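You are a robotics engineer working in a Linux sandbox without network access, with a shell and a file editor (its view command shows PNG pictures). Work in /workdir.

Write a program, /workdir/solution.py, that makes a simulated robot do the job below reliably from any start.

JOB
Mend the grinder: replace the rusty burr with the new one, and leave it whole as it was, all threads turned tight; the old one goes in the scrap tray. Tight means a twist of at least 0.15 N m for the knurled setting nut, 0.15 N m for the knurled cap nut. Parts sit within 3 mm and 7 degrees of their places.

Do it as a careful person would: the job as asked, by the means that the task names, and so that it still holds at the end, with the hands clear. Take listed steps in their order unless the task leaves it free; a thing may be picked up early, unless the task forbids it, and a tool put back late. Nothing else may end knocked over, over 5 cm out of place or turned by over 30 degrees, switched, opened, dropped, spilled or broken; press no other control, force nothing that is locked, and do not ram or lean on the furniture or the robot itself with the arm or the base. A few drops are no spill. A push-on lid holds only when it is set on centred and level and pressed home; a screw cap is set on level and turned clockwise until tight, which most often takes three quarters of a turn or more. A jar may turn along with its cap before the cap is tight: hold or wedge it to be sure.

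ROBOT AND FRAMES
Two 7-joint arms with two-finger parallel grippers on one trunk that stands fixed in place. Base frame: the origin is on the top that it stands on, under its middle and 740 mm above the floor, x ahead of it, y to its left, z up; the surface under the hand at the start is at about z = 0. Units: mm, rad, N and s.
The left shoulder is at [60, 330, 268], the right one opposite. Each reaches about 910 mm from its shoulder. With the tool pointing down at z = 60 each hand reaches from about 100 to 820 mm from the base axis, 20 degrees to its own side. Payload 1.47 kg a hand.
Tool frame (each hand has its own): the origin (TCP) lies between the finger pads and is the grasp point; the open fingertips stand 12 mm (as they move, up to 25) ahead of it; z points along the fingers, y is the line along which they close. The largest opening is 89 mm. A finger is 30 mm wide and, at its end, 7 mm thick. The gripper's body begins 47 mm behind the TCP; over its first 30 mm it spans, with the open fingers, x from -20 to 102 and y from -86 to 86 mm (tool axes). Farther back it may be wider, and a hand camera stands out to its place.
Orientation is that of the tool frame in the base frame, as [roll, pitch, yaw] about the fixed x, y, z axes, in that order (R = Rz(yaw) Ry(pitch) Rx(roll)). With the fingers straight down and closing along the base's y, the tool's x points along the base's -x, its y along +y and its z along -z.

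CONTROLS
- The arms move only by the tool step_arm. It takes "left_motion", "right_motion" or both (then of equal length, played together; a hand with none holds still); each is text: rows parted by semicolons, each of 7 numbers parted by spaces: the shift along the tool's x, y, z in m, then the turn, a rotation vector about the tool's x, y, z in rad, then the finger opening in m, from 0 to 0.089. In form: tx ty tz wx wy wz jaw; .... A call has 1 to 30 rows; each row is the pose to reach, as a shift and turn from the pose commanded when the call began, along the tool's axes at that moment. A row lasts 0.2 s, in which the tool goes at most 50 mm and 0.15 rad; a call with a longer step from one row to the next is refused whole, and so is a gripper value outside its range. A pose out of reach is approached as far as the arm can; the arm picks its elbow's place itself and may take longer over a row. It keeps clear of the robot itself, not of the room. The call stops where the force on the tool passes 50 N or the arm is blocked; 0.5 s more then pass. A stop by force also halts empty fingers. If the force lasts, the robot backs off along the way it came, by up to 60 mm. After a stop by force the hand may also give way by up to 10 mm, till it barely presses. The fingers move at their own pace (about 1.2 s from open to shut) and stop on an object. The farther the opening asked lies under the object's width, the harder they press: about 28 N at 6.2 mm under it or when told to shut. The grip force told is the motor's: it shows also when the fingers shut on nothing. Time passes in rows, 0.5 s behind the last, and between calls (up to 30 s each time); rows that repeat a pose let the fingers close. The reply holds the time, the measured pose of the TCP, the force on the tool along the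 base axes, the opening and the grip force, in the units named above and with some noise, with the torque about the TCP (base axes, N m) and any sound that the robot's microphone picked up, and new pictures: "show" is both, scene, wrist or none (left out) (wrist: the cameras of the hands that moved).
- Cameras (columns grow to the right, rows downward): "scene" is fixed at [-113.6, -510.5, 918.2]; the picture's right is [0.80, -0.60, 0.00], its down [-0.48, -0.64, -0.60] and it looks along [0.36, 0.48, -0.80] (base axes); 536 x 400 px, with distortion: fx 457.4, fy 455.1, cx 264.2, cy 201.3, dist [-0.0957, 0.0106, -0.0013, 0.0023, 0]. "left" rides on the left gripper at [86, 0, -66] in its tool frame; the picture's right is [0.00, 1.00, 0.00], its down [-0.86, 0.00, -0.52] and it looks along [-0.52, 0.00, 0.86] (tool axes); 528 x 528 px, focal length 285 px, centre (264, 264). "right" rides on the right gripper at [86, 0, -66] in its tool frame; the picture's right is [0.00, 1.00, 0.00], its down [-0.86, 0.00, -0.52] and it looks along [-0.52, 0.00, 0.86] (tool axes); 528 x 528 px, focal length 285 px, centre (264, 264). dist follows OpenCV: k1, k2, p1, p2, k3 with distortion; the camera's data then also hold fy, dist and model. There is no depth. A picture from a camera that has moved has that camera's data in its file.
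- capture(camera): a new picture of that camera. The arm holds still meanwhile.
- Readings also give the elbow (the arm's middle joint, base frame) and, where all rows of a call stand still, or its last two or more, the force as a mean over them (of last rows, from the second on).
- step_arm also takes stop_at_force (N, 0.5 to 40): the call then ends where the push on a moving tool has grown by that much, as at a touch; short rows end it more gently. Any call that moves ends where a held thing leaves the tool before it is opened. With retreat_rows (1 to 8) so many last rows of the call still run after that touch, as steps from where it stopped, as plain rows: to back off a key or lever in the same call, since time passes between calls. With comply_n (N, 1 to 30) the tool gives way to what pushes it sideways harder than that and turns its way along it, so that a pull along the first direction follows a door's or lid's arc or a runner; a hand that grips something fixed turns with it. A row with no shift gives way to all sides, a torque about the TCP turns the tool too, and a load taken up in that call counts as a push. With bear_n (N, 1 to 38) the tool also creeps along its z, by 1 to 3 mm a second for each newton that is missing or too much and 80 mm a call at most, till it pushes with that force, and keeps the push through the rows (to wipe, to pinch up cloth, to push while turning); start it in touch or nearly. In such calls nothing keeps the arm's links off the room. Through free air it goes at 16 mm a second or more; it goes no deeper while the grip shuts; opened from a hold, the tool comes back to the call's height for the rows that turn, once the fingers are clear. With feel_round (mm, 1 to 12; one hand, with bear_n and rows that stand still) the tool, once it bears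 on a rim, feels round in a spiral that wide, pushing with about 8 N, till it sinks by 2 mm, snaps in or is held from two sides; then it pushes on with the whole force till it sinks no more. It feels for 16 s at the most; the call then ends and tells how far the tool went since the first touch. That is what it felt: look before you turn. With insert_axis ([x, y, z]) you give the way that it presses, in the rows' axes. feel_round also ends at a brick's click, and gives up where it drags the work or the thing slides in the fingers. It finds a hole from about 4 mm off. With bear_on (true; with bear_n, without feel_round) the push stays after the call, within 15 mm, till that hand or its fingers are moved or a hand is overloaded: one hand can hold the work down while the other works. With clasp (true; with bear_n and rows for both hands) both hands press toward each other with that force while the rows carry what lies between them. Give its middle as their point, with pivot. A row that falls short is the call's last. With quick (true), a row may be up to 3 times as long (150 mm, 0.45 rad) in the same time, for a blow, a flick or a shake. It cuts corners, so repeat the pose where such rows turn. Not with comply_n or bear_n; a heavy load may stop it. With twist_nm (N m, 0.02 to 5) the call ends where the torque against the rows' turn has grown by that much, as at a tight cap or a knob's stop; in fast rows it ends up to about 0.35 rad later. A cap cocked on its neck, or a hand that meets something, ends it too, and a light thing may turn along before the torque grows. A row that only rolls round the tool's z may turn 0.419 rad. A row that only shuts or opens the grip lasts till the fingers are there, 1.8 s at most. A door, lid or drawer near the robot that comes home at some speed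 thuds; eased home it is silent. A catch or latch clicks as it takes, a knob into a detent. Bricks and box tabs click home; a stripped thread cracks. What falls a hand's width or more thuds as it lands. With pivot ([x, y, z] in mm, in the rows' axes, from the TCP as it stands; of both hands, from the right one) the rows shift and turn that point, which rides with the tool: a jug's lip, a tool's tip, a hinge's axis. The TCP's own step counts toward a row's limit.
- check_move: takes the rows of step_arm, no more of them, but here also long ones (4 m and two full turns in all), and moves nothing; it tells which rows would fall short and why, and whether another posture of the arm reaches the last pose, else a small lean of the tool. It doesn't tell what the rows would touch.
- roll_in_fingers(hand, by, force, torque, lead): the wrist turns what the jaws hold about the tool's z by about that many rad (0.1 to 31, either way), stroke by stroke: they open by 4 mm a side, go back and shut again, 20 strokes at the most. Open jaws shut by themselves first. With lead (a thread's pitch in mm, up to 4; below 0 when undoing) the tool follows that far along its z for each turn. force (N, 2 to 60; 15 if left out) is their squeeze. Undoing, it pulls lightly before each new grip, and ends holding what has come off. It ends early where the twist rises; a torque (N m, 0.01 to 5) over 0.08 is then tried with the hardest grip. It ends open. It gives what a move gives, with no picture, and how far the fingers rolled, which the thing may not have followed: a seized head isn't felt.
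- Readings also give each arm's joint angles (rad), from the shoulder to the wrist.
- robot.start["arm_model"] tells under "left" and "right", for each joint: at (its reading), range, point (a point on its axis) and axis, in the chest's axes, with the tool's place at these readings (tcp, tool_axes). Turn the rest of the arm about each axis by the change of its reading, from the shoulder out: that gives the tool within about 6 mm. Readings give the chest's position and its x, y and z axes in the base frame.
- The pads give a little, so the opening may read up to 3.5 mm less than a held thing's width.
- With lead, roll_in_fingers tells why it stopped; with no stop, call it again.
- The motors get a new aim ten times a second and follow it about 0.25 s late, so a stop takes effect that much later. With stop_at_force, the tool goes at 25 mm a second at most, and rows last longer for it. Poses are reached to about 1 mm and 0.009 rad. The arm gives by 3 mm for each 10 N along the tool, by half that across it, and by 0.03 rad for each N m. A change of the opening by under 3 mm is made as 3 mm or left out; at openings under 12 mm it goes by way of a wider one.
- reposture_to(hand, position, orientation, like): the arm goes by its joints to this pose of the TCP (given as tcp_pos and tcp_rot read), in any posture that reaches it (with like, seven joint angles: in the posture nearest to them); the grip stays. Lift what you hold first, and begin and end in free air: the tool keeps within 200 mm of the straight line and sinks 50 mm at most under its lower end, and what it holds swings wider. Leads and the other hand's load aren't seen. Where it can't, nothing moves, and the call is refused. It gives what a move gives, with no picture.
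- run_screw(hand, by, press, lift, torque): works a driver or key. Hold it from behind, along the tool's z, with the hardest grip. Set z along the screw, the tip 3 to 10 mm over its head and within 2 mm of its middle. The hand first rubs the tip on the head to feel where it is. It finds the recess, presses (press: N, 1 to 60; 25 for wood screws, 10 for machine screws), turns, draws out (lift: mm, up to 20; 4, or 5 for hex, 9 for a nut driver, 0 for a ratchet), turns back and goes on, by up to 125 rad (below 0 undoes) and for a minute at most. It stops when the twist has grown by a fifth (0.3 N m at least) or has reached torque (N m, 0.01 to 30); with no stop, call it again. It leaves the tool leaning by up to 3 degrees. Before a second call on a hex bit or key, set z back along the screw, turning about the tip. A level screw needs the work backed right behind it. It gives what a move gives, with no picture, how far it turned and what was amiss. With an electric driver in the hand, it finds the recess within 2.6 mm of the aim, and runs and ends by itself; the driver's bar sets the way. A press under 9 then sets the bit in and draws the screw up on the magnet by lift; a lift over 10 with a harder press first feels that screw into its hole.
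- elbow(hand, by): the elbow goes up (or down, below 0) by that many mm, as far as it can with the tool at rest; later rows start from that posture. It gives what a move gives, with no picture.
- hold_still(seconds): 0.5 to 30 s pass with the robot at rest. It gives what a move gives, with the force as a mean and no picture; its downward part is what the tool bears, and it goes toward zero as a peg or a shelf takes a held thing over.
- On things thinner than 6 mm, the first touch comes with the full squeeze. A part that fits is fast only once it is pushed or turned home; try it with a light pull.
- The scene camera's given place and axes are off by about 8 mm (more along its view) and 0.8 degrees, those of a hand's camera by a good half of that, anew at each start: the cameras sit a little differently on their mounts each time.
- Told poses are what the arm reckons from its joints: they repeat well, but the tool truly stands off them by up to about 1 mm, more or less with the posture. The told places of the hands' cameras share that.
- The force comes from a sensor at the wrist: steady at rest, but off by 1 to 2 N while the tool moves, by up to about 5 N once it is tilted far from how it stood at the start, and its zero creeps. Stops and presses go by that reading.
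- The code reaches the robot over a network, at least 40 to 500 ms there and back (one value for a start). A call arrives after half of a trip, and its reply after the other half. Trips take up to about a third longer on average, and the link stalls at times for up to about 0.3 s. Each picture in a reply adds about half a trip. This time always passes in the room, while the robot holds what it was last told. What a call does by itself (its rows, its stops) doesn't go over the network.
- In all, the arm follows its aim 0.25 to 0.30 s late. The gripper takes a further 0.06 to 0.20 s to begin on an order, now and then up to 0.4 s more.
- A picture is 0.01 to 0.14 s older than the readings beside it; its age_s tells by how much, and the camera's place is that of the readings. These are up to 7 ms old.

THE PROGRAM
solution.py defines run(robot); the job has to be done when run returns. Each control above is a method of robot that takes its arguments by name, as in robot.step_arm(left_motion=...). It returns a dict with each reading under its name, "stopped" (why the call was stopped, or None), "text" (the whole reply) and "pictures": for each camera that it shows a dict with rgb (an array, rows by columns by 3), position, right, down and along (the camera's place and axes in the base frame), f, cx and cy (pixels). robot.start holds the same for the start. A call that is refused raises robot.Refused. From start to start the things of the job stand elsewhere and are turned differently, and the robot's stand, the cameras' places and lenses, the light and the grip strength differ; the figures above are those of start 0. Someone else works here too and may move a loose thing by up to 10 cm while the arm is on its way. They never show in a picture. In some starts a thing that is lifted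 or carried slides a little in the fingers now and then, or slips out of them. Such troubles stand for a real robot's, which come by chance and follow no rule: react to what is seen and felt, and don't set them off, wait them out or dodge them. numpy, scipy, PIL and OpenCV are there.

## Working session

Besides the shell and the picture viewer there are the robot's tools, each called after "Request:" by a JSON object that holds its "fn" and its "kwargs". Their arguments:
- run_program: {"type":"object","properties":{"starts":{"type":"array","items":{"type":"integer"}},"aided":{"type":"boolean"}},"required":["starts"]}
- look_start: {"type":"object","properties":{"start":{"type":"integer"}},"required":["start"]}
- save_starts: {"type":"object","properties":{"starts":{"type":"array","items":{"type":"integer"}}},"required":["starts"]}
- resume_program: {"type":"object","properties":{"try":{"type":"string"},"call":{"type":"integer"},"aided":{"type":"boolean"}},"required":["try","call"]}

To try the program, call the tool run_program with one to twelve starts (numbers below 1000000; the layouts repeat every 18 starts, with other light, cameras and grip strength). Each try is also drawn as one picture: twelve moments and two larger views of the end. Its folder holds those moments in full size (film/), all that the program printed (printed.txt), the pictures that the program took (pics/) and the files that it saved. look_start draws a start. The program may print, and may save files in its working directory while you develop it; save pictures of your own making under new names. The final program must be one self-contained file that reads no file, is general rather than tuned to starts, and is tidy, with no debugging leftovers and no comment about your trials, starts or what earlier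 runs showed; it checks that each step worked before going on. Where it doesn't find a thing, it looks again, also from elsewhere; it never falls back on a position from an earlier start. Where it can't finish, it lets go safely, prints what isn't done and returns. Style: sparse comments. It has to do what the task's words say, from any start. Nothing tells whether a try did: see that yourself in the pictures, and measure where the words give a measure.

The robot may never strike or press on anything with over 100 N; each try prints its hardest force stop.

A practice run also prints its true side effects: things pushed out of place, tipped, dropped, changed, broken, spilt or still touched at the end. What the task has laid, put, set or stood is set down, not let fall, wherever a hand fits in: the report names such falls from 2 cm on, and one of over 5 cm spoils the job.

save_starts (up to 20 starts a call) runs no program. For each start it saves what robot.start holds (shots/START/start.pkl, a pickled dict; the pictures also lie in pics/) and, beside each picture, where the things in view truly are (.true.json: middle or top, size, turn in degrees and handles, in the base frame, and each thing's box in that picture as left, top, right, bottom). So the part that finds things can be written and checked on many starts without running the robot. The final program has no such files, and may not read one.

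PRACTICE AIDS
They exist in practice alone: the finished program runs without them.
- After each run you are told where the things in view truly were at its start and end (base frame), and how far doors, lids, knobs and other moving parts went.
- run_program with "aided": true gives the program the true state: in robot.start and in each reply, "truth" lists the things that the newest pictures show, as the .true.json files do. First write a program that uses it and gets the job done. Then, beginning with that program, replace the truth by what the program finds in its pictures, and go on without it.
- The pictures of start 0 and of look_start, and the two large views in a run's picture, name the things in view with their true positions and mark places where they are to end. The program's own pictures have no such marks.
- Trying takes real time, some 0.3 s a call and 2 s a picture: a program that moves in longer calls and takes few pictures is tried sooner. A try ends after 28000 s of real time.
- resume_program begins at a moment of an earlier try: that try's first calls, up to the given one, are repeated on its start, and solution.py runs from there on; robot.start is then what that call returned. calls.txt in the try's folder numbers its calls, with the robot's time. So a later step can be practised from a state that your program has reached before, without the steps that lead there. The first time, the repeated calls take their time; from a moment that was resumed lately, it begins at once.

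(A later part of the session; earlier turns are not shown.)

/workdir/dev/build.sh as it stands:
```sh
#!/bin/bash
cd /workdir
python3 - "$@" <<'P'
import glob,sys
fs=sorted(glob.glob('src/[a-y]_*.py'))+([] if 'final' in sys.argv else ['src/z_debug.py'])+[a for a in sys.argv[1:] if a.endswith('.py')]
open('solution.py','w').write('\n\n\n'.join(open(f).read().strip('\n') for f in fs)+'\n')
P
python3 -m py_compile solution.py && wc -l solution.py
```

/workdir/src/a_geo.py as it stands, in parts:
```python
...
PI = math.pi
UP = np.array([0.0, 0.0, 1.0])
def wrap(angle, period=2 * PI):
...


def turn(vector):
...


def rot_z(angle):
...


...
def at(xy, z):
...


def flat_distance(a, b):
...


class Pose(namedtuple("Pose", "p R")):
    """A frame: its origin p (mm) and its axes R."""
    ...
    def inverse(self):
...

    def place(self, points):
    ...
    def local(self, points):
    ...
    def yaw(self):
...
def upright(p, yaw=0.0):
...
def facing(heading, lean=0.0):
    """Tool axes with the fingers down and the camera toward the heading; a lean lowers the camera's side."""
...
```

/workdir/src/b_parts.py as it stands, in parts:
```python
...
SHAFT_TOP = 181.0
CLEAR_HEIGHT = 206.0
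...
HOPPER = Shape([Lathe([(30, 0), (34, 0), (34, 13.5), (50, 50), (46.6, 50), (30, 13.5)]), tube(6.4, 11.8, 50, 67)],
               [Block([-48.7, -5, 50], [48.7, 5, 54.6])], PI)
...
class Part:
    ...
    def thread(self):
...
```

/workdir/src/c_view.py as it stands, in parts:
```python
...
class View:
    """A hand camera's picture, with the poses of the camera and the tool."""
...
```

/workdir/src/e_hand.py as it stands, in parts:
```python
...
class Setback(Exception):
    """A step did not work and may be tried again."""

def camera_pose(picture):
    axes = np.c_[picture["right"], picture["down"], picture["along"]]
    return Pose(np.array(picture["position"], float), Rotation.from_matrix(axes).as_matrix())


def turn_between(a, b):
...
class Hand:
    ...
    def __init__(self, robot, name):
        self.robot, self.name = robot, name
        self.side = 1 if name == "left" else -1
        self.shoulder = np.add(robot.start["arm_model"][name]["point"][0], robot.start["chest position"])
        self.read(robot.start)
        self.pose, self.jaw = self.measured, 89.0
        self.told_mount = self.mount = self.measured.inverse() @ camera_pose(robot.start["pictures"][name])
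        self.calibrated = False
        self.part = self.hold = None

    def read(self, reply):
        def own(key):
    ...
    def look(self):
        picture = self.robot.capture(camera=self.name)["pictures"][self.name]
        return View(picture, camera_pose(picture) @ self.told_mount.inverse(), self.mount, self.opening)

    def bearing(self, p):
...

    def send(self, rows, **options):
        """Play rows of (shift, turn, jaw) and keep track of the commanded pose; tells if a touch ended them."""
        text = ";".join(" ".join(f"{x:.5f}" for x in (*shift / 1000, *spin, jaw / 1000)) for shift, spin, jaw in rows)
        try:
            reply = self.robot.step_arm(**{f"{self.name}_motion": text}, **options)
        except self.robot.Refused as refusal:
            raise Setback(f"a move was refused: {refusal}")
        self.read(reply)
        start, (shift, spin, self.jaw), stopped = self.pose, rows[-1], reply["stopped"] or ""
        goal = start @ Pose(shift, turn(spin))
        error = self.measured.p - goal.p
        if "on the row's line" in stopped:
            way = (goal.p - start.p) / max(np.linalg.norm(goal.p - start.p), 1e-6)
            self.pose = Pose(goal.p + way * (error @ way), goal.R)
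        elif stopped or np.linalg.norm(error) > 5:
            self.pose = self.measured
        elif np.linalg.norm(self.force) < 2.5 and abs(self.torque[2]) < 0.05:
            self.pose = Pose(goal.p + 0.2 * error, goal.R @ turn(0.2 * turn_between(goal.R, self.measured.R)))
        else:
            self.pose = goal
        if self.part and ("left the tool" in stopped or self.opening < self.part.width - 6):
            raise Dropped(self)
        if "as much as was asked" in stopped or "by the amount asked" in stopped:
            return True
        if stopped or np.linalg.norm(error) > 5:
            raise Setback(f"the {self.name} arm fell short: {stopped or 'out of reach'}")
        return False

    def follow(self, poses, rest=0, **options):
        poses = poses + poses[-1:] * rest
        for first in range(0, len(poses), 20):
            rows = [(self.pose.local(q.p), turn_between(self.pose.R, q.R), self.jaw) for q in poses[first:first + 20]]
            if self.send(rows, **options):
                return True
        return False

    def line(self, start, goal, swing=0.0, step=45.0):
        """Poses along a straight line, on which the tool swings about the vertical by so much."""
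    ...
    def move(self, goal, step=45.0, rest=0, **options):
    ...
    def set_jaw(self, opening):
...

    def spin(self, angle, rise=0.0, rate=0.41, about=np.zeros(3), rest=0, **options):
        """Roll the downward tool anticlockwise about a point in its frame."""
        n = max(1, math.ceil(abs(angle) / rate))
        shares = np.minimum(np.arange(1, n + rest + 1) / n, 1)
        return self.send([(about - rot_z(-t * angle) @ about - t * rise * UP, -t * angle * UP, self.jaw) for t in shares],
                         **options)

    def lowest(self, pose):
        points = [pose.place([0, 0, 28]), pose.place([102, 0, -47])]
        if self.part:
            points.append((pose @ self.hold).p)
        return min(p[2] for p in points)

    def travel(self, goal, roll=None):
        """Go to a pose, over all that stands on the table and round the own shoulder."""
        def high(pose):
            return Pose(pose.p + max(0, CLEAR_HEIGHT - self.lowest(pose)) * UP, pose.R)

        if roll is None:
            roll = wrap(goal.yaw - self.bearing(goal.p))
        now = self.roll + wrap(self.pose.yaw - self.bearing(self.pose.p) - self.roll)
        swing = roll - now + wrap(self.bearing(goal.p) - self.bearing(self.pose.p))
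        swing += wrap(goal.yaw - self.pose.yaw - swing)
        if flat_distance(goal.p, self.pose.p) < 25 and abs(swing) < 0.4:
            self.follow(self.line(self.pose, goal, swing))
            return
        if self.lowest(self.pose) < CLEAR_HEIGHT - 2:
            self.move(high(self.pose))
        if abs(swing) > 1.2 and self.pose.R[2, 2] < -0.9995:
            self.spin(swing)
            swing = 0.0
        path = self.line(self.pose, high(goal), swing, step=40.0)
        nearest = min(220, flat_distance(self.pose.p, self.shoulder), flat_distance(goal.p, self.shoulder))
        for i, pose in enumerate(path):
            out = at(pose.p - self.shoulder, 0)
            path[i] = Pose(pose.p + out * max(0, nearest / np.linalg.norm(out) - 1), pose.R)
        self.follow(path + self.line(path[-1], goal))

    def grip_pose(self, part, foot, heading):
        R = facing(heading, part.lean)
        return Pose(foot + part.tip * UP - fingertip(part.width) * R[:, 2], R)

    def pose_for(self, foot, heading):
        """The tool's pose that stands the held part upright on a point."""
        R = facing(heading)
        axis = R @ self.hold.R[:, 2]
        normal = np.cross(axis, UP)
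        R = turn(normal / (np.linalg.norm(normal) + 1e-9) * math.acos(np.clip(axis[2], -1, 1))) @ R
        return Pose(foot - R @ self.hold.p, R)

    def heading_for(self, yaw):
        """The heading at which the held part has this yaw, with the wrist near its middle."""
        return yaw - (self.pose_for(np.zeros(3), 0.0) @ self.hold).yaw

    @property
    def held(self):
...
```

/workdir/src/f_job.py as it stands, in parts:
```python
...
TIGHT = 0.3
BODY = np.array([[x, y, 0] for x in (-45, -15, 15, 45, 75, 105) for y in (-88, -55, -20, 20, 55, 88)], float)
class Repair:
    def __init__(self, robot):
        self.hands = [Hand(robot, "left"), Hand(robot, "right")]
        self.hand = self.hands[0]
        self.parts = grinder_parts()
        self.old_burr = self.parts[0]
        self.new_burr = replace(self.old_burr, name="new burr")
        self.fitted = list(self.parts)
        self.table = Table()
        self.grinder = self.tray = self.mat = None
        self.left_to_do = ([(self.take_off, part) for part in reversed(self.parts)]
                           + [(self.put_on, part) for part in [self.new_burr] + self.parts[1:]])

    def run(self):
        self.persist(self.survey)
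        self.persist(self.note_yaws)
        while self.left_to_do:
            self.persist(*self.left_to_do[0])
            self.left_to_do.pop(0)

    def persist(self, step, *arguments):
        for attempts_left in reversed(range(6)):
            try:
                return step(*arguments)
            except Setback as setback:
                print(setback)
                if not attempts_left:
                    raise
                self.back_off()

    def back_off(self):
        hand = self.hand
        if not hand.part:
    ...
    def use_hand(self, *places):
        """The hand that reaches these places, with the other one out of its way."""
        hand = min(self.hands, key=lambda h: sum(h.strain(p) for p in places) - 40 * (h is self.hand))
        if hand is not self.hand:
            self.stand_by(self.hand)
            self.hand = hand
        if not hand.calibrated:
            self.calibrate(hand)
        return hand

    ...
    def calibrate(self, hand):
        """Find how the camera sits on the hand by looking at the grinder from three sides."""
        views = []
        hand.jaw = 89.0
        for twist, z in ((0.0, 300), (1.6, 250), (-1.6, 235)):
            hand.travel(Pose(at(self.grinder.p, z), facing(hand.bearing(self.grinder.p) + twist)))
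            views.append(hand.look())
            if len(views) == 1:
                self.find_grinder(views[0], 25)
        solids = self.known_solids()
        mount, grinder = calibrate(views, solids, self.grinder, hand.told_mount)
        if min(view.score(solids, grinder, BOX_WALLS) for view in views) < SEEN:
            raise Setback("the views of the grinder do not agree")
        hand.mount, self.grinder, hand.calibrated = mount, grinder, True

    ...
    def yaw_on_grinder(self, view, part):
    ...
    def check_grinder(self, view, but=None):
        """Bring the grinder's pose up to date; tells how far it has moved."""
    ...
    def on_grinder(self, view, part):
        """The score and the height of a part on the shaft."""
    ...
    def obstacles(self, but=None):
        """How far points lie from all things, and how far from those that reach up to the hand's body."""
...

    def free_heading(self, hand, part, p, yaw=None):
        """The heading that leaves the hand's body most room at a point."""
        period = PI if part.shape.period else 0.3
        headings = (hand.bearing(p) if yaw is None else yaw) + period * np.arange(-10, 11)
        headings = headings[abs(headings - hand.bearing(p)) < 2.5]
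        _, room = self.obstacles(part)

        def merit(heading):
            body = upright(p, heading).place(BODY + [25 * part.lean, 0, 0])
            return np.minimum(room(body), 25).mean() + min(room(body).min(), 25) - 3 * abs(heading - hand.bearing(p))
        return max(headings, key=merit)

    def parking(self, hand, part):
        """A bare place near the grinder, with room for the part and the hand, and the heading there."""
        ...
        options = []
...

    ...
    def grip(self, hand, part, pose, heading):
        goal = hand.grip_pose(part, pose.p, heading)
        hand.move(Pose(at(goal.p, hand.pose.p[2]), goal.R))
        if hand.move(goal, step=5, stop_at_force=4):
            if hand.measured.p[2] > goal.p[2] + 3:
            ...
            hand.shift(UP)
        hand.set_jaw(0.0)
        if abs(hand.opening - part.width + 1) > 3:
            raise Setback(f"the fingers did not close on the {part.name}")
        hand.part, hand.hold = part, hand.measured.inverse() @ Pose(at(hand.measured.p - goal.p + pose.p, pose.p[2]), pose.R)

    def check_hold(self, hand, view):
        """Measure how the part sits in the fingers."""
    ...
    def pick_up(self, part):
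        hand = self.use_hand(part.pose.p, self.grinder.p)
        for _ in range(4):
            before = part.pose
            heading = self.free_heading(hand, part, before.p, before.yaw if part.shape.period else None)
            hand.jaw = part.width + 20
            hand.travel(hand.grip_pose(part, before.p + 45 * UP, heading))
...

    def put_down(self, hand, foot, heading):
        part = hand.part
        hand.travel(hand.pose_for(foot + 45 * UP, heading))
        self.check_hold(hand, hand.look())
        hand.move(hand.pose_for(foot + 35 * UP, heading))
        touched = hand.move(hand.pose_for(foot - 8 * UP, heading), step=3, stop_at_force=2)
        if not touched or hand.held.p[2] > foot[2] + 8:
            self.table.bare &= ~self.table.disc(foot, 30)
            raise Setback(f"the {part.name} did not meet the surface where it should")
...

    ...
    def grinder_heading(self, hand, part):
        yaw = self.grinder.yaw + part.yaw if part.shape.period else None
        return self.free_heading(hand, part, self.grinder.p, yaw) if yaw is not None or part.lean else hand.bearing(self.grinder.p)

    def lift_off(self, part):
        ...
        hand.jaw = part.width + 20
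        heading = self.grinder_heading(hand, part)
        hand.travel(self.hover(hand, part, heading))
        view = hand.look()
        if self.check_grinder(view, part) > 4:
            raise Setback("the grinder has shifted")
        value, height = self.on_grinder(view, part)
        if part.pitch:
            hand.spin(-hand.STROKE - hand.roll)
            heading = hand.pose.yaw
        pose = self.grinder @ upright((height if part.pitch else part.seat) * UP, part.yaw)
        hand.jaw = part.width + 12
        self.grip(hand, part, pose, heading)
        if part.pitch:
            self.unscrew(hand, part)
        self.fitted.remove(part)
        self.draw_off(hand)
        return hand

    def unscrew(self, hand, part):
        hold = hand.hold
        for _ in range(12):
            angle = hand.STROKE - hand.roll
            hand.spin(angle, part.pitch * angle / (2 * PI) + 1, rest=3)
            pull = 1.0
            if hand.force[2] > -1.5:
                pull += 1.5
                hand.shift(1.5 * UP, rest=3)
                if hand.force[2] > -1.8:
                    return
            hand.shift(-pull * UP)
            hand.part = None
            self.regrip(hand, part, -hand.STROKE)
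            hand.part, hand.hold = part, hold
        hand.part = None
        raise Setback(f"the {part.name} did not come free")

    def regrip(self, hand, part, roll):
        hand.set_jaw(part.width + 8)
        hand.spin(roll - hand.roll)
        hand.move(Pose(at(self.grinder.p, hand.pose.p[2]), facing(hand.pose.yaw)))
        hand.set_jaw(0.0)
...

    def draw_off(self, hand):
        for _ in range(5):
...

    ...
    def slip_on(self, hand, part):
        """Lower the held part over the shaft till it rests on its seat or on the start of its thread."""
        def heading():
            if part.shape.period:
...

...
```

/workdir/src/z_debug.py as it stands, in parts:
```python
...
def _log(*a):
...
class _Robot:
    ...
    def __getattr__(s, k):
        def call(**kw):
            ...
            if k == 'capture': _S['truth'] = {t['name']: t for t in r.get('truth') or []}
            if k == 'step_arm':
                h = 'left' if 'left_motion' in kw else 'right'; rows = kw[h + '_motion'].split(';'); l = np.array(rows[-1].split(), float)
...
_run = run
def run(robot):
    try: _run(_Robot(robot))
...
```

```bash
cd /workdir; python3 - <<'E'
import re
s=open('src/e_hand.py').read()
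s=s.replace('''        picture = self.robot.capture(camera=self.name)["pictures"][self.name]
        return View(picture, camera_pose(picture) @ self.told_mount.inverse(), self.mount, self.opening)
''','''        return View(self.robot.capture(camera=self.name)["pictures"][self.name], self.measured, self.mount, self.opening)
''')
s=s.replace('''    def send(self, rows, **options):
        """Play rows of (shift, turn, jaw) and keep track of the commanded pose; tells if a touch ended them."""
        text = ";".join(" ".join(f"{x:.5f}" for x in (*shift / 1000, *spin, jaw / 1000)) for shift, spin, jaw in rows)
        try:
            reply = self.robot.step_arm(**{f"{self.name}_motion": text}, **options)
''','''    def motion(self, rows):
        text = ";".join(" ".join(f"{x:.5f}" for x in (*shift / 1000, *spin, jaw / 1000)) for shift, spin, jaw in rows)
        return {f"{self.name}_motion": text}

    def rows(self, poses):
        return [(self.pose.local(pose.p), turn_between(self.pose.R, pose.R), self.jaw) for pose in poses]

    def send(self, rows, **options):
        """Play rows of (shift, turn, jaw) and keep track of the commanded pose; tells if a touch ended them."""
        try:
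            reply = self.robot.step_arm(**self.motion(rows), **options)
''')
s=s.replace('''            rows = [(self.pose.local(q.p), turn_between(self.pose.R, q.R), self.jaw) for q in poses[first:first + 20]]
            if self.send(rows, **options):
''','''            if self.send(self.rows(poses[first:first + 20]), **options):
''')
a=s.index('    def spin(self'); b=s.index('    def lowest(')
s=s[:a]+'''    def spin(self, angle, rise=0.0, rate=0.41, about=np.zeros(3), rest=0, **options):
        """Roll the downward tool anticlockwise about a point in its frame."""
        n = max(1, math.ceil(abs(angle) / rate))
        shares = np.minimum(np.arange(1, n + rest + 1) / n, 1)
        return self.send([(about - rot_z(-t * angle) @ about - t * rise * UP, -t * angle * UP, self.jaw) for t in shares],
                         **options)

    def regrip(self, p, roll):
        """Let go, roll the wrist back about this point and grip again."""
        part, self.part = self.part, None
        shift, angle, jaw = self.pose.local(p), roll - self.roll, part.width + 9
        n = math.ceil(abs(angle) / 0.41)
        rows = [(shift * UP, np.zeros(3), 0.0), (shift * UP, np.zeros(3), jaw), (shift, np.zeros(3), jaw)]
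        self.send(rows + [(shift, -angle * UP * k / n, jaw) for k in [*range(1, n + 1), n, n, n]])
        self.tare = self.force
        self.shut_on(part)

    def shut_on(self, part):
        self.set_jaw(0.0)
        if abs(self.opening - part.width + 1) > 3:
            raise Setback(f"the fingers did not close on the {part.name}")
        self.part = part

'''+s[b:]
a=s.index('    def travel(self'); b=s.index('    def grip_pose(')
s=s[:a]+'''    def high(self, pose):
        return Pose(pose.p + max(0, CLEAR_HEIGHT - self.lowest(pose)) * UP, pose.R)

    def swing_to(self, goal):
        """The turn about the vertical that brings the tool to a pose without unwinding the wrist past its end."""
        start, end = self.bearing(self.pose.p), self.bearing(goal.p)
        return wrap(goal.yaw - end) + wrap(end - start) - self.roll - wrap(self.pose.yaw - start - self.roll)

    def route(self, goal):
        """Poses that lead over all that stands on the table, and round the own shoulder."""
        path = self.line(self.high(self.pose), self.high(goal), self.swing_to(goal), step=10.0)
        nearest = min(220, flat_distance(self.pose.p, self.shoulder), flat_distance(goal.p, self.shoulder))
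        corners = [self.high(self.pose)]
        for pose in path[(len(path) - 1) % 4::4]:
            out = at(pose.p - self.shoulder, 0)
            corners.append(Pose(pose.p + out * max(0, nearest / np.linalg.norm(out) - 1), pose.R))
        return corners + [goal]

    def can_reach(self, *goals):
        corners = self.route(goals[0])
        corners = corners[:-2:1 + len(corners) // 20] + corners[-2:] + list(goals[1:])
        return "fall short" not in self.robot.check_move(**self.motion(self.rows(corners)))["text"]

    def travel(self, goal):
        if flat_distance(goal.p, self.pose.p) < 25 and abs(self.swing_to(goal)) < 0.4:
            self.move(goal, rest=1)
            return
        if abs(self.swing_to(goal)) > 1.2 and self.pose.R[2, 2] < -0.9995:
            self.move(self.high(self.pose))
            self.spin(self.swing_to(goal))
        corners = [self.pose] + self.route(goal)
        self.follow([pose for a, b in zip(corners, corners[1:]) for pose in self.line(a, b)], rest=1)

'''+s[b:]
s=s.replace("        self.part = self.hold = None\n","        self.part = self.hold = None\n        self.tare = np.zeros(3)\n")
s=s.replace('''    def heading_for(self, yaw):
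        """The heading at which the held part has this yaw, with the wrist near its middle."""
        return yaw - (self.pose_for(np.zeros(3), 0.0) @ self.hold).yaw
''','''    def heading_for(self, yaw):
        """The heading at which the held part has this yaw."""
        return yaw - (self.pose_for(np.zeros(3), 0.0) @ self.hold).yaw
''')
s=s.replace('''    def pose_for(self, foot, heading):
        """The tool's pose that stands the held part upright on a point."""
        R = facing(heading)
        axis = R @ self.hold.R[:, 2]
        normal = np.cross(axis, UP)
        R = turn(normal / (np.linalg.norm(normal) + 1e-9) * math.acos(np.clip(axis[2], -1, 1))) @ R
''','''    def pose_for(self, foot, heading, slack=0.0):
        """The tool's pose that stands the held part on a point, upright to within the slack."""
        R = facing(heading, self.part.lean)
        axis = R @ self.hold.R[:, 2]
        normal = np.cross(axis, UP)
        R = turn(normal / (np.linalg.norm(normal) + 1e-9) * max(0, math.acos(np.clip(axis[2], -1, 1)) - slack)) @ R
''')
open('src/e_hand.py','w').write(s)

s=open('src/f_job.py').read()
s=s.replace('''        for twist, z in ((0.0, 300), (1.6, 250), (-1.6, 235)):
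            hand.travel(Pose(at(self.grinder.p, z), facing(hand.bearing(self.grinder.p) + twist)))
''','''        for twist, aside, z in ((0.0, 50, 300), (1.6, 0, 250), (-1.6, 0, 235)):
            spot = upright(at(self.grinder.p, z), hand.bearing(self.grinder.p) + twist)
            hand.travel(Pose(spot.place([0, hand.side * aside, 0]), facing(spot.yaw)))
''')
a=s.index('    def free_heading('); b=s.index('    def parking(')
s=s[:a]+'''    def free_heading(self, hand, part, foot, yaw=None):
        """The heading within reach that leaves the hand's body most room at a part."""
        bearing = hand.bearing(foot)
        twists = wrap(yaw - bearing + np.array([0, PI])) if part.shape.period else np.arange(-7, 8) * 0.3
        _, room = self.obstacles(part)

        def merit(twist):
            body = np.minimum(room(upright(foot, bearing + twist).place(BODY + [25 * part.lean, 0, 0])), 25)
            return (body.mean() + body.min()) * (foot[2] < 50) - 3 * abs(twist) - 100 * (abs(twist) > 2.6)

        for twist in sorted(twists, key=merit, reverse=True):
            if hand.can_reach(hand.grip_pose(part, foot, bearing + twist)):
                return bearing + twist
        raise OutOfReach(f"the {hand.name} hand does not reach the place of the {part.name}")

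'''+s[b:]
s=s.replace('''        hand.set_jaw(0.0)
        if abs(hand.opening - part.width + 1) > 3:
            raise Setback(f"the fingers did not close on the {part.name}")
        hand.part, hand.hold = part, hand.measured.inverse() @ Pose(at(hand.measured.p - goal.p + pose.p, pose.p[2]), pose.R)
''','''        hand.shut_on(part)
        hand.hold = hand.measured.inverse() @ pose
        hand.hold.p[1] = 0.0
''').replace('''        hand.move(Pose(at(goal.p, hand.pose.p[2]), goal.R))
''','''        hand.move(Pose(at(goal.p, hand.pose.p[2]), goal.R), rest=3)
        hand.tare = hand.force
''')
s=s.replace('''        for _ in range(4):
            before = part.pose
            heading = self.free_heading(hand, part, before.p, before.yaw if part.shape.period else None)
''','''        for _ in range(4):
            before = part.pose
            heading = self.free_heading(hand, part, before.p, before.yaw)
''')
s=s.replace('''        hand.travel(hand.pose_for(foot + 45 * UP, heading))
        self.check_hold(hand, hand.look())
        hand.move(hand.pose_for(foot + 35 * UP, heading))
        touched = hand.move(hand.pose_for(foot - 8 * UP, heading), step=3, stop_at_force=2)
        if not touched or hand.held.p[2] > foot[2] + 8:
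''','''        hand.travel(hand.pose_for(foot + 45 * UP, heading, 0.15))
        self.check_hold(hand, hand.look())
        hand.move(hand.pose_for(foot + 42 * UP, heading, 0.15))
        touched = hand.shift(-32 * UP, step=5, stop_at_force=3) or hand.shift(-16 * UP, step=2, stop_at_force=3)
        if not touched or hand.held.p[2] > foot[2] + 12:
''')
s=s.replace('''        yaw = self.grinder.yaw + part.yaw if part.shape.period else None
        return self.free_heading(hand, part, self.grinder.p, yaw) if yaw is not None or part.lean else hand.bearing(self.grinder.p)
''','''        return self.free_heading(hand, part, at(self.grinder.p, part.seat), self.grinder.yaw + part.yaw)
''')
a=s.index('    def unscrew('); b=s.index('    def draw_off(')
s=s[:a]+'''    def unscrew(self, hand, part):
        for _ in range(12):
            angle = hand.STROKE - hand.roll
            level = hand.pose.p[2] + part.pitch * angle / (2 * PI)
            hand.spin(angle, level + 1 - hand.pose.p[2], rest=3)
            if not self.threaded(hand):
                return
            hand.regrip(at(self.grinder.p, level), -hand.STROKE)
        hand.part = None
        raise Setback(f"the {part.name} did not come free")

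    def threaded(self, hand):
        """Pull lightly to feel whether the nut is held by its thread."""
        for _ in range(2):
            if hand.force[2] - hand.tare[2] < -2.0:
                return True
            hand.shift(1.2 * UP, rest=3)
        return hand.force[2] - hand.tare[2] < -2.0

'''+s[b:]
a=s.index('        def heading():'); b=s.index('def run(robot)')
s=s[:a]+'''        heading = self.grinder_heading(hand, part)
        hand.travel(hand.pose_for(at(self.grinder.p, CLEAR_HEIGHT), heading))
        view = hand.look()
        self.check_hold(hand, view)
        if self.check_grinder(view) > 4:
            raise Setback("the grinder has shifted")
        if part.shape.period:
            heading += wrap(hand.heading_for(self.grinder.yaw + part.yaw) - heading, PI)
        if part.pitch:
            hand.spin(hand.STROKE - hand.roll)
            heading = hand.pose.yaw
        rest = part.seat + part.thread
        level, offset = SHAFT_TOP - (50 if part.shape is HOPPER else 0) + 4, np.zeros(3)
        for attempt in range(10):
            hand.move(hand.pose_for(at(self.grinder.p + offset, level), heading, 0.03), rest=3)
            free = hand.force
            hand.shift((rest - 4 - level) * UP, step=3, stop_at_force=4)
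            if hand.held.p[2] < rest + 1.8:
                return
            push, level = at(hand.force - free, 0), hand.held.p[2] + 3
            hand.shift(3 * UP)
            if np.linalg.norm(push) > 0.7 and np.linalg.norm(offset) < 2.5:
                offset = offset + push / np.linalg.norm(push)
            else:
                offset = rot_z(2.4 * attempt) @ [1.6, 0, 0]
        raise Setback(f"the {part.name} did not go over the shaft")

    def screw_on(self, hand, part):
        turned, about = 0.0, at(hand.hold.p, 0)
        for _ in range(14):
            angle, start = hand.STROKE + hand.roll, hand.pose
            near_end = turned + angle > 2 * PI * 5.3
            firm = hand.spin(-angle, -part.pitch * angle / (2 * PI), 0.2 if near_end else 0.41, about, twist_nm=0.12)
            turned += angle + wrap(start.yaw - angle - hand.pose.yaw)
            while firm and hand.roll > -hand.STROKE - 0.1:
                hand.spin(-0.07, rest=2)
                if hand.torque[2] > TIGHT:
                    hand.spin(0.05)
                    return
            hand.regrip(at(self.grinder.p, hand.pose.p[2]), hand.STROKE)
            about = np.zeros(3)
        raise Setback(f"the {part.name} did not tighten")


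'''+s[b:]
s=s.replace('''        self.on_grinder(view, part)

    def slip_on''','''        self.on_grinder(view, part)
        if part.shape.period or part is self.parts[-1]:
            self.yaw_on_grinder(view, self.parts[2 if part.shape is HOPPER else 4])

    def slip_on''')
s=s.replace('''                if not attempts_left:
                    raise
                self.back_off()
''','''                if not attempts_left:
                    raise
                self.back_off()
                if isinstance(setback, OutOfReach) and not self.hand.part:
                    self.shunned = self.hand
''').replace('''- 40 * (h is self.hand))''','''- 40 * (h is self.hand) + 300 * (h is self.shunned))''').replace('''        self.hand = self.hands[0]
''','''        self.hand, self.shunned = self.hands[0], None
''').replace('''            self.left_to_do.pop(0)
''','''            self.left_to_do.pop(0)
            self.shunned = None
''')
open('src/f_job.py','w').write(s)
s=open('src/e_hand.py').read()
s=s.replace('''def camera_pose(''','''class OutOfReach(Setback):
    pass


def camera_pose(''')
open('src/e_hand.py','w').write(s)
s=open('src/z_debug.py').read()
s=s.replace("            if k == 'step_arm':","            if k == 'check_move' and 'fall short' in r['text']: _log('check', r['text'][:130])\n            if k == 'step_arm':")
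open('src/z_debug.py','w').write(s)
E
dev/build.sh
```

```text
1199 solution.py
```

Request:
{"fn": "run_program", "kwargs": {"starts": [0,5,8,13,17,11], "aided": true}}

```text
start 0: the program ran to its end; ended at 844 s after 457 calls; force stops 0; side effects: mill hopper is still touched; picture: runs/011_start0/film.png
truly, at the start (base frame, mm): hand grinder middle [170.0, -125.0, 91.0], turned -117.0 degrees; new burr middle [265.0, -378.0, 23.0], turned -90.0 degrees; spacer sleeve middle [170.0, -125.0, 122.0], turned -117.0 degrees; brass hopper middle [170.0, -125.0, 114.0], turned -117.0 degrees; grinder crank middle [153.0, -159.0, 175.0], turned -117.0 degrees; knurled setting nut middle [170.0, -125.0, 152.0], turned -117.0 degrees; knurled cap nut middle [170.0, -125.0, 180.0], turned -117.0 degrees; rusty burr middle [170.0, -125.0, 97.0], turned -117.0 degrees; mill scrap top [263.0, 219.0, 4.0], turned -103.0 degrees; leaflet middle [542.0, -87.0, 133.0], turned -92.0 degrees; spares mat middle [265.0, -378.0, 3.0], turned -90.0 degrees; checked napkin middle [498.0, -454.0, 22.0], its own corners [[586.0, -397.0, 1.0], [525.0, -505.0, 1.0], [519.0, -530.0, 1.0], [391.0, -335.0, 1.0]], 26% lying open
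truly, at the end (base frame, mm): hand grinder middle [169.0, -125.0, 91.0], turned -116.0 degrees; new burr middle [168.0, -126.0, 97.0], turned 88.0 degrees; spacer sleeve middle [168.0, -126.0, 122.0], turned 29.0 degrees; brass hopper middle [277.0, -500.0, 308.0], turned 0.0 degrees; grinder crank middle [282.0, 33.0, 18.0], turned -27.0 degrees; knurled setting nut middle [320.0, -131.0, 6.0], turned -126.0 degrees; knurled cap nut middle [280.0, -231.0, 10.0], turned -162.0 degrees; rusty burr middle [271.0, 215.0, 21.0], turned -68.0 degrees; mill scrap top [263.0, 219.0, 4.0], turned -103.0 degrees; spares mat middle [265.0, -378.0, 3.0], turned -90.0 degrees; checked napkin middle [498.0, -454.0, 22.0], its own corners [[586.0, -397.0, 1.0], [525.0, -505.0, 1.0], [519.0, -530.0, 1.0], [391.0, -335.0, 1.0]], 26% lying open; scrap tray middle [263.0, 219.0, 15.0], turned -103.0 degrees; yellow t-shirt middle [513.0, 291.0, 32.0], its own corners (two of the hem, then the upper outer ends) [[434.0, 287.0, 1.0], [506.0, 295.0, 1.0], [562.0, 193.0, 1.0], [458.0, 368.0, 1.0]], the middle of its top edge [597.0, 269.0, 5.0], 21% lying open
truly, parts that move: hand grinder drawer slides from 0 (shut) to 60 (open) mm: 0 at the start, 0 to 0 on the way, -0 at the end
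c285 t576 put_on hopper the hopper did not go over the shaft
c319 t628 put_on hopper the hopper did not go over the shaft
c353 t680 put_on hopper the hopper did not go over the shaft
c387 t731 put_on hopper the hopper did not go over the shaft
c421 t782 put_on hopper the hopper did not go over the shaft
c455 t834 put_on hopper the hopper did not go over the shaft
c455 t834 put_on hopper Not done: put_on hopper, put_on setting nut, put_on crank, put_on cap nut
end t844 calls 457

start 5: the program ran to its end; ended at 688 s after 335 calls; force stops 0; side effects: none; picture: runs/011_start5/film.png
truly, at the start (base frame, mm): hand grinder middle [352.0, 159.0, 91.0], turned -72.0 degrees; new burr middle [265.0, -178.0, 23.0], turned -90.0 degrees; spacer sleeve middle [352.0, 159.0, 122.0], turned -72.0 degrees; brass hopper middle [352.0, 159.0, 114.0], turned -72.0 degrees; grinder crank middle [364.0, 124.0, 175.0], turned -72.0 degrees; knurled setting nut middle [352.0, 159.0, 152.0], turned -72.0 degrees; knurled cap nut middle [352.0, 159.0, 180.0], turned -72.0 degrees; rusty burr middle [352.0, 159.0, 97.0], turned -72.0 degrees; mill scrap top [256.0, 375.0, 4.0], turned -71.0 degrees; scrap tray middle [256.0, 375.0, 15.0], turned -71.0 degrees; leaflet middle [548.0, 82.0, 133.0], turned -88.0 degrees; hand grinder drawer middle [336.0, 154.0, 28.0], slid to 0.0 (shut 0.0, open 60.0); yellow t-shirt middle [513.0, 491.0, 32.0], its own corners (two of the hem, then the upper outer ends) [[434.0, 487.0, 1.0], [506.0, 495.0, 1.0], [562.0, 393.0, 1.0], [459.0, 568.0, 1.0]], the middle of its top edge [597.0, 469.0, 5.0], 21% lying open
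truly, at the end (base frame, mm): hand grinder middle [352.0, 159.0, 91.0], turned -72.0 degrees; new burr middle [253.0, -239.0, 16.0], turned 44.0 degrees; spacer sleeve middle [230.0, 100.0, 8.0], turned 179.0 degrees; brass hopper middle [360.0, -40.0, 34.0], turned -166.0 degrees; grinder crank middle [194.0, 38.0, 18.0], turned -65.0 degrees; knurled setting nut middle [189.0, 140.0, 6.0], turned -107.0 degrees; knurled cap nut middle [289.0, 20.0, 10.0], turned -65.0 degrees; rusty burr middle [256.0, 374.0, 21.0], turned -26.0 degrees; mill scrap top [256.0, 375.0, 4.0], turned -71.0 degrees; scrap tray middle [256.0, 375.0, 15.0], turned -71.0 degrees; yellow t-shirt middle [513.0, 491.0, 32.0], its own corners (two of the hem, then the upper outer ends) [[434.0, 487.0, 1.0], [506.0, 495.0, 1.0], [562.0, 393.0, 1.0], [459.0, 568.0, 1.0]], the middle of its top edge [597.0, 469.0, 5.0], 21% lying open
truly, parts that move: hand grinder drawer slides from 0 (shut) to 60 (open) mm: 0 at the start, 0 to 0 on the way, 0 at the end
c210 t477 put_on new burr the new burr has left the left hand
c244 t530 put_on new burr the new burr was not where it had been seen
c266 t568 put_on new burr the new burr was not where it had been seen
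c288 t605 put_on new burr the new burr was not where it had been seen
c310 t642 put_on new burr the new burr was not where it had been seen
c332 t680 put_on new burr the new burr was not where it had been seen
c332 t680 put_on new burr Not done: put_on new burr, put_on spacer sleeve, put_on hopper, put_on setting nut, put_on crank, put_on cap nut
end t688 calls 335

start 8: the program ran to its end; ended at 81 s after 50 calls; force stops 0; side effects: none; picture: runs/011_start8/film.png
truly, at the start (base frame, mm): hand grinder middle [194.0, -77.0, 91.0], turned -84.0 degrees; new burr middle [215.0, -428.0, 23.0], turned -90.0 degrees; spacer sleeve middle [194.0, -77.0, 122.0], turned -84.0 degrees; brass hopper middle [194.0, -77.0, 114.0], turned -84.0 degrees; grinder crank middle [198.0, -115.0, 175.0], turned -84.0 degrees; knurled setting nut middle [194.0, -77.0, 152.0], turned -84.0 degrees; knurled cap nut middle [194.0, -77.0, 180.0], turned -84.0 degrees; rusty burr middle [194.0, -77.0, 97.0], turned -84.0 degrees; mill scrap top [207.0, 147.0, 4.0], turned -98.0 degrees; leaflet middle [495.0, -148.0, 133.0], turned -92.0 degrees; hand grinder drawer middle [177.0, -79.0, 28.0], slid to 0.0 (shut 0.0, open 60.0); scrap tray middle [207.0, 147.0, 15.0], turned -98.0 degrees; yellow t-shirt middle [463.0, 241.0, 32.0], its own corners (two of the hem, then the upper outer ends) [[384.0, 237.0, 1.0], [456.0, 245.0, 1.0], [512.0, 143.0, 1.0], [408.0, 318.0, 1.0]], the middle of its top edge [547.0, 219.0, 5.0], 21% lying open; leaflet middle [509.0, 102.0, 753.0], turned -90.0 degrees; spares mat middle [215.0, -428.0, 3.0], turned -90.0 degrees; checked napkin middle [448.0, -504.0, 22.0], its own corners [[536.0, -447.0, 1.0], [475.0,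 -555.0, 1.0], [469.0, -580.0, 1.0], [341.0, -385.0, 1.0]], 26% lying open
truly, at the end (base frame, mm): hand grinder middle [194.0, -77.0, 91.0], turned -84.0 degrees; new burr middle [215.0, -428.0, 23.0], turned -90.0 degrees; brass hopper middle [194.0, -77.0, 114.0], turned -84.0 degrees; grinder crank middle [198.0, -115.0, 175.0], turned -84.0 degrees; knurled setting nut middle [194.0, -77.0, 152.0], turned -84.0 degrees; knurled cap nut middle [194.0, -77.0, 180.0], turned -84.0 degrees; rusty burr middle [194.0, -77.0, 97.0], turned -84.0 degrees; mill scrap top [207.0, 147.0, 4.0], turned -98.0 degrees; spares mat middle [215.0, -428.0, 3.0], turned -90.0 degrees; checked napkin middle [448.0, -504.0, 22.0], its own corners [[536.0, -447.0, 1.0], [475.0, -555.0, 1.0], [469.0, -580.0, 1.0], [341.0, -385.0, 1.0]], 26% lying open
truly, parts that move: hand grinder drawer slides from 0 (shut) to 60 (open) mm: 0 at the start, 0 to 0 on the way, 0 at the end
c25 t50  the hopper was not seen on the grinder
c29 t54  the hopper was not seen on the grinder
c33 t58  the hopper was not seen on the grinder
c37 t62  the hopper was not seen on the grinder
c41 t67  the hopper was not seen on the grinder
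c45 t71  the hopper was not seen on the grinder
c45 t71  Not done: take_off cap nut, take_off crank, take_off setting nut, take_off hopper, take_off spacer sleeve, take_off rusty burr, put_on new burr, put_on spacer sleeve, put_on hopper, put_on setting nut, put_on crank, put_on cap nut
end t80 calls 50

start 13: the program ran to its end; ended at 1016 s after 588 calls; force stops 0; side effects: mill crank is still touched; picture: runs/011_start13/film.png
truly, at the start (base frame, mm): hand grinder middle [177.0, 126.0, 91.0], turned -34.0 degrees; new burr middle [215.0, -178.0, 23.0], turned -90.0 degrees; spacer sleeve middle [177.0, 126.0, 122.0], turned -34.0 degrees; brass hopper middle [177.0, 126.0, 114.0], turned -34.0 degrees; grinder crank middle [208.0, 105.0, 175.0], turned -34.0 degrees; knurled setting nut middle [177.0, 126.0, 152.0], turned -34.0 degrees; knurled cap nut middle [177.0, 126.0, 180.0], turned -34.0 degrees; rusty burr middle [177.0, 126.0, 97.0], turned -34.0 degrees; mill scrap top [210.0, 431.0, 4.0], turned -87.0 degrees; leaflet middle [509.0, 352.0, 753.0], turned -90.0 degrees; leaflet middle [471.0, 110.0, 133.0], turned -80.0 degrees; scrap tray middle [210.0, 431.0, 15.0], turned -87.0 degrees; hand grinder drawer middle [168.0, 112.0, 28.0], slid to 0.0 (shut 0.0, open 60.0)
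truly, at the end (base frame, mm): hand grinder middle [178.0, 125.0, 91.0], turned -34.0 degrees; new burr middle [179.0, 125.0, 97.0], turned 55.0 degrees; spacer sleeve middle [178.0, 125.0, 122.0], turned -43.0 degrees; brass hopper middle [179.0, 125.0, 114.0], turned 146.0 degrees; grinder crank middle [317.0, -500.0, 340.0], turned 0.0 degrees; knurled setting nut middle [178.0, 125.0, 152.0], turned 31.0 degrees; knurled cap nut middle [220.0, -20.0, 10.0], turned -139.0 degrees; rusty burr middle [213.0, 431.0, 21.0], turned 23.0 degrees; mill scrap top [210.0, 431.0, 4.0], turned -87.0 degrees; scrap tray middle [210.0, 431.0, 15.0], turned -87.0 degrees; yellow t-shirt middle [463.0, 491.0, 32.0], its own corners (two of the hem, then the upper outer ends) [[384.0, 487.0, 1.0], [456.0, 495.0, 1.0], [512.0, 393.0, 1.0], [408.0, 568.0, 1.0]], the middle of its top edge [547.0, 469.0, 5.0], 21% lying open; leaflet middle [509.0, 352.0, 753.0], turned -90.0 degrees; checked napkin middle [448.0, -254.0, 22.0], its own corners [[537.0, -196.0, 1.0], [475.0, -305.0, 1.0], [469.0, -330.0, 1.0], [341.0, -135.0, 1.0]], 26% lying open
truly, parts that move: hand grinder drawer slides from 0 (shut) to 60 (open) mm: 0 at the start, 0 to 0 on the way, 0 at the end
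c316 t608 put_on setting nut the setting nut did not go over the shaft
c411 t782 put_on crank the crank did not go over the shaft
c447 t828 put_on crank the crank did not go over the shaft
c481 t872 put_on crank the crank did not go over the shaft
c515 t916 put_on crank the crank did not go over the shaft
c549 t960 put_on crank the crank did not go over the shaft
c583 t1004 put_on crank the crank did not go over the shaft
c583 t1004 put_on crank Not done: put_on crank, put_on cap nut
end t1016 calls 588

start 17: the program ran to its end; ended at 826 s after 452 calls; force stops 0; side effects: none; picture: runs/011_start17/film.png
truly, at the start (base frame, mm): hand grinder middle [256.0, -217.0, 91.0], turned -17.0 degrees; new burr middle [215.0, -428.0, 23.0], turned -90.0 degrees; spacer sleeve middle [256.0, -217.0, 122.0], turned -17.0 degrees; brass hopper middle [256.0, -217.0, 114.0], turned -17.0 degrees; grinder crank middle [291.0, -228.0, 175.0], turned -17.0 degrees; knurled setting nut middle [256.0, -217.0, 152.0], turned -17.0 degrees; knurled cap nut middle [256.0, -217.0, 180.0], turned -17.0 degrees; rusty burr middle [256.0, -217.0, 97.0], turned -17.0 degrees; mill scrap top [199.0, 133.0, 4.0], turned -106.0 degrees; leaflet middle [490.0, -109.0, 133.0], turned -95.0 degrees; hand grinder drawer middle [251.0, -233.0, 28.0], slid to 0.0 (shut 0.0, open 60.0); spares mat middle [215.0, -428.0, 3.0], turned -90.0 degrees
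truly, at the end (base frame, mm): hand grinder middle [255.0, -217.0, 91.0], turned -17.0 degrees; new burr middle [256.0, -217.0, 97.0], turned 75.0 degrees; spacer sleeve middle [255.0, -217.0, 122.0], turned 38.0 degrees; brass hopper middle [255.0, -217.0, 114.0], turned 163.0 degrees; grinder crank middle [292.0, -228.0, 173.0], turned -16.0 degrees; rusty burr middle [196.0, 133.0, 21.0], turned -71.0 degrees; mill scrap top [199.0, 133.0, 4.0], turned -106.0 degrees; spares mat middle [215.0, -428.0, 3.0], turned -90.0 degrees; checked napkin middle [448.0, -504.0, 22.0], its own corners [[536.0, -447.0, 1.0], [475.0, -555.0, 1.0], [469.0, -580.0, 1.0], [341.0, -385.0, 1.0]], 26% lying open; hand grinder drawer middle [251.0, -233.0, 28.0], slid to 0.0 (shut 0.0, open 60.0)
truly, parts that move: hand grinder drawer slides from 0 (shut) to 60 (open) mm: 0 at the start, 0 to 0 on the way, 0 at the end
c189 t391 take_off rusty burr the left arm fell short: out of reach
c202 t410 put_on new burr the left arm fell short: out of reach
c219 t412 put_on new burr the left hand does not reach the place of the new burr
c240 t445 put_on new burr the right arm fell short: out of reach
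c354 t674 put_on crank the crank was not seen on the grinder
c373 t702 put_on crank the crank was not found
c392 t730 put_on crank the crank was not found
c411 t758 put_on crank the crank was not found
c430 t789 put_on crank the crank was not found
c449 t819 put_on crank the crank was not found
c449 t819 put_on crank Not done: put_on crank, put_on cap nut
end t826 calls 452

start 11: the program ran to its end; ended at 75 s after 50 calls; force stops 0; side effects: none; picture: runs/011_start11/film.png
truly, at the start (base frame, mm): hand grinder middle [159.0, 29.0, 91.0], turned -59.0 degrees; new burr middle [265.0, -228.0, 23.0], turned -90.0 degrees; brass hopper middle [159.0, 29.0, 114.0], turned -59.0 degrees; grinder crank middle [178.0, -3.0, 175.0], turned -59.0 degrees; knurled setting nut middle [159.0, 29.0, 152.0], turned -59.0 degrees; knurled cap nut middle [159.0, 29.0, 180.0], turned -59.0 degrees; rusty burr middle [159.0, 29.0, 97.0], turned -59.0 degrees; mill scrap top [236.0, 322.0, 4.0], turned -73.0 degrees; leaflet middle [524.0, 38.0, 133.0], turned -88.0 degrees; hand grinder drawer middle [144.0, 20.0, 28.0], slid to 0.0 (shut 0.0, open 60.0); scrap tray middle [236.0, 322.0, 15.0], turned -73.0 degrees; yellow t-shirt middle [513.0, 441.0, 32.0], its own corners (two of the hem, then the upper outer ends) [[434.0, 437.0, 1.0], [506.0, 445.0, 1.0], [562.0, 343.0, 1.0], [458.0, 518.0, 1.0]], the middle of its top edge [597.0, 419.0, 5.0], 21% lying open; spares mat middle [265.0, -228.0, 3.0], turned -90.0 degrees
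truly, at the end (base frame, mm): hand grinder middle [159.0, 29.0, 91.0], turned -59.0 degrees; new burr middle [265.0, -228.0, 23.0], turned -90.0 degrees; brass hopper middle [159.0, 29.0, 114.0], turned -59.0 degrees; grinder crank middle [178.0, -3.0, 175.0], turned -59.0 degrees; knurled setting nut middle [159.0, 29.0, 152.0], turned -59.0 degrees; knurled cap nut middle [159.0, 29.0, 180.0], turned -59.0 degrees; rusty burr middle [159.0, 29.0, 97.0], turned -59.0 degrees; mill scrap top [236.0, 322.0, 4.0], turned -73.0 degrees; scrap tray middle [236.0, 322.0, 15.0], turned -73.0 degrees; yellow t-shirt middle [513.0, 441.0, 32.0], its own corners (two of the hem, then the upper outer ends) [[434.0, 437.0, 1.0], [506.0, 445.0, 1.0], [562.0, 343.0, 1.0], [458.0, 518.0, 1.0]], the middle of its top edge [597.0, 419.0, 5.0], 21% lying open; checked napkin middle [498.0, -304.0, 22.0], its own corners [[587.0, -246.0, 1.0], [525.0, -355.0, 1.0], [519.0, -380.0, 1.0], [391.0, -185.0, 1.0]], 26% lying open; spares mat middle [265.0, -228.0, 3.0], turned -90.0 degrees
truly, parts that move: hand grinder drawer slides from 0 (shut) to 60 (open) mm: 0 at the start, 0 to 0 on the way, 0 at the end
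c25 t46  the hopper was not seen on the grinder
c29 t50  the hopper was not seen on the grinder
c33 t54  the hopper was not seen on the grinder
c37 t58  the hopper was not seen on the grinder
c41 t62  the hopper was not seen on the grinder
c45 t65  the hopper was not seen on the grinder
c45 t65  Not done: take_off cap nut, take_off crank, take_off setting nut, take_off hopper, take_off spacer sleeve, take_off rusty burr, put_on new burr, put_on spacer sleeve, put_on hopper, put_on setting nut, put_on crank, put_on cap nut
end t75 calls 50
```

```bash
cd /workdir; cat > dev/lg.sh <<'E'
#!/bin/bash
# lg.sh run from to [grep-pattern] : compact log
awk -v a=$2 -v b=$3 '$1>=a && $1<=b' /workdir/runs/$1/log.txt | grep -v " search " | grep -E "${4:-.}" | sed -E 's/q\[([^ ]+ ){6}([^ ]+)\]/q7 \2/; s/ +/ /g; s/stopped in row ([0-9]+) \(\w+ hand\):/@\1/; s/the commanded pose is now.*//; s/\[ /[/g; s/\.0([],])/\1/g; s/, /,/g' | cut -c1-${5:-170}
E
chmod +x dev/lg.sh; dev/lg.sh 011_start0 249 261; echo; dev/lg.sh 011_start5 203 226 'check_hold|spot|!!|==|20[5-9] |210 '; echo; dev/lg.sh 011_start13 376 389
```

```text
 249 524.5 mv r 3 [0. 0. 0.] 0.00 -> [171.4,70.8,77.2] q7 1.33 F [-0.6 -0.2 0.7] Tz -0.02 o 24.0 
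 250 525.7 mv r 2 [-0. -0. -15.] 0.00 -> [171.4,70.7,92.7] q7 1.39 F [-0.4 0.1 -1. ] Tz 0.0 o 24.0 
 250 525.7 == slip_on hopper
 252 527.7 mv r 5 [-0.4 -0.1 -190.8] 0.00 -> [170.2,70.4,282.6] q7 1.67 F [-0.3 0.2 -1. ] Tz 0.01 o 24.0 
 253 529.3 mv r 4 [0. 0. 0.] -1.28 -> [170.1,70.2,282.9] q7 0.51 F [-0.6 0. -0.9] Tz 0.01 o 24.0 
 254 531.7 mv r 8 [-174.6 86.2 -0.3] -0.00 -> [170,-124.4,283] q7 0.61 F [-0.5 -0.9 -0.8] Tz 0.01 o 24.0 
 255 531.7 look 043_r [170. -124.4 283. ]
 255 531.7 check_hold hopper hold [-0.1 -0. 75.2] 0.72 world [169.9 -124.5 207.8] y-116.9 t0.1 TRUE[[169,-126] y63.0 t0 z[206,273]]
 255 531.7 check_grinder moved 0.1 [170. -124.4 0. ] y63.4 t0.0 box 0.58 TRUE[[170,-125] y-117.0 t0 z[0,181]]
 256 534.8 mv r 5 [0.2 0.1 73. ] -0.00 -> [169.5,-124.3,210.5] q7 0.62 F [-0.2 0.3 -1.4] Tz 0.01 o 24.0 
 257 537.9 mv r 20 [-0. 0. 59.] 0.00 -> [170.1,-123.5,181.2] q7 0.62 F [0.5 0. -1.3] Tz 0.01 o 24.0 @12 touch
 258 538.9 mv r 1 [0. -0. -3.] 0.00 -> [169.7,-124.3,184.5] q7 0.61 F [0.2 0.6 -1.2] Tz 0.01 o 24.0 
 259 540.5 mv r 4 [0.1 1.1 0.1] 0.00 -> [170.5,-124.8,184.5] q7 0.61 F [-0.5 0.9 -0.7] Tz 0.0 o 24.0 
 260 542.9 mv r 12 [-0. 0. 33.1] 0.00 -> [171.2,-123.8,166.2] q7 0.61 F [-0.3 1.8 -1.7] Tz 0.01 o 24.0 @9 touch
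 261 543.9 mv r 1 [0. -0. -3.] 0.00 -> [170.9,-123.9,169.5] q7 0.61 F [0.1 3. -1.8] Tz 0.01 o 24.0 

 204 466.6 spot new burr True [266.6 -177.9 6. ] y0.0 t0.0 TRUE[[265,-178] y-90.0 t0 z[6,40]]
 205 468.8 mv l 4 [-0.9 0.2 0.4] 0.00 -> [257,-182.6,95.3] q7 -0.85 F [0.4 -0.1 1.4] Tz 0.03 o 40.7 
 206 471.4 mv l 9 [19.1 -0. 40.6] 0.00 -> [257.2,-182.5,50.4] q7 -0.80 F [0.4 0.3 1.3] Tz 0.01 o 40.7 
 207 473.4 mv l 3 [0. 0. 0.] 0.00 -> [256.8,-183,50.7] q7 -0.80 F [0.5 0.4 1.9] Tz 0.03 o 19.6 
 208 474.7 mv l 2 [-6.4 0. -13.6] 0.00 -> [257.3,-182.3,66.4] q7 -0.82 F [0.6 -0.1 0.5] Tz 0.03 o 19.6 
 208 474.7 == slip_on new burr
 210 476.8 mv l 20 [-262.2 214. -80.3] -1.63 -> [257.5,-182.3,233] q7 -1.04 F [0.7 0. 1. ] Tz 0.03 o 0.0 @5 the held thing left the tool; 
 210 476.8 !! the new burr has left the left hand
 210 476.8 == back_off 
 212 480.1 == put_on new burr
 212 480.1 == pick_up new burr
 215 482.3 spot new burr False [257.5 -182.3 0. ] y0.0 t0.0 TRUE[[253,-239] y44.0 t116 z[-12,45]]
 215 482.3 == look_for new burr
 217 486.9 spot new burr False [257.5 -182.3 0. ] y0.0 t0.0 TRUE[[253,-239] y44.0 t116 z[-12,45]]
 221 492.5 spot new burr False [257.5 -182.3 0. ] y0.0 t0.0 TRUE[[253,-239] y44.0 t116 z[-12,45]]
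 225 498.7 spot new burr False [257.5 -182.3 0. ] y0.0 t0.0 TRUE[[253,-239] y44.0 t116 z[-12,45]]

 376 736.5 mv r 3 [0. 0. 0.] 0.00 -> [290.5,-18.7,27.3] q7 2.49 F [0.5 -0.5 0.1] Tz 0.0 o 22.1 
 377 737.6 mv r 2 [-0. 0. -15.] 0.00 -> [290.4,-18.9,42.9] q7 2.45 F [0.5 -0.3 -0.5] Tz -0.01 o 22.1 
 377 737.6 == slip_on crank
 378 737.6 check right hand would fall short: row 8,9,10 (row 8: the arm would meet the robot's body; short by 7.0 mm and 1.763 rad; another post
 380 742.0 mv r 17 [-156.6 95.6 -190.6] -0.87 -> [177.7,126.2,233.1] q7 1.91 F [0.5 -0.7 -0.5] Tz -0.01 o 22.1 
 381 742.0 look 050_r [177.7 126.2 233.1]
 381 742.0 check_hold crank hold [0.8 0.2 25.2] 0.64 world [178.2 125.6 207.9] y-33.9 t0.1 TRUE[[209,105] y-34.0 t0 z[206,241]]
 381 742.0 check_grinder moved 0.6 [177.9 125.9 0. ] y55.7 t0.0 box 0.34 TRUE[[178,125] y-34.0 t0 z[0,181]]
 382 744.6 mv r 4 [-0.8 -0.1 23.1] -0.00 -> [177,126.8,210.1] q7 1.92 F [0.7 -0.2 -0.5] Tz 0.0 o 22.1 
 383 745.9 mv r 11 [-0. -0. 31.] 0.00 -> [177.6,126.7,206.7] q7 1.93 F [0.6 -1.4 0.4] Tz 0.0 o 22.1 @3 touch
 384 746.8 mv r 1 [0. 0. -3.] 0.00 -> [177.4,126.5,209.8] q7 1.92 F [0.6 -0.6 -0.3] Tz -0.01 o 22.1 
 385 748.3 mv r 4 [0.6 0.9 0. ] 0.00 -> [176.8,125.7,210] q7 1.92 F [0.4 -0.5 -0.4] Tz -0.01 o 22.1 
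 386 751.2 mv r 11 [-0. -0. 30.5] 0.00 -> [177,126.1,185.3] q7 1.94 F [0.2 -0.9 0.5] Tz 0.0 o 22.1 @11 touch
 387 752.1 mv r 1 [0. 0. -3.] 0.00 -> [177,125.9,188.5] q7 1.94 F [0.6 -0.5 -0.4] Tz -0.01 o 22.1 
 388 753.6 mv r 4 [-1.9 -1.1 0. ] 0.00 -> [177.4,126.5,187.6] q7 1.94 F [2.2 -3.7 0.1] Tz -0.01 o 22.1 
 389 755.0 mv r 4 [0. 0. 9.1] 0.00 -> [177.3,126.6,185.1] q7 1.95 F [1.5 -3. 0.9] Tz 0.0 o 22.1 @4 touch
```

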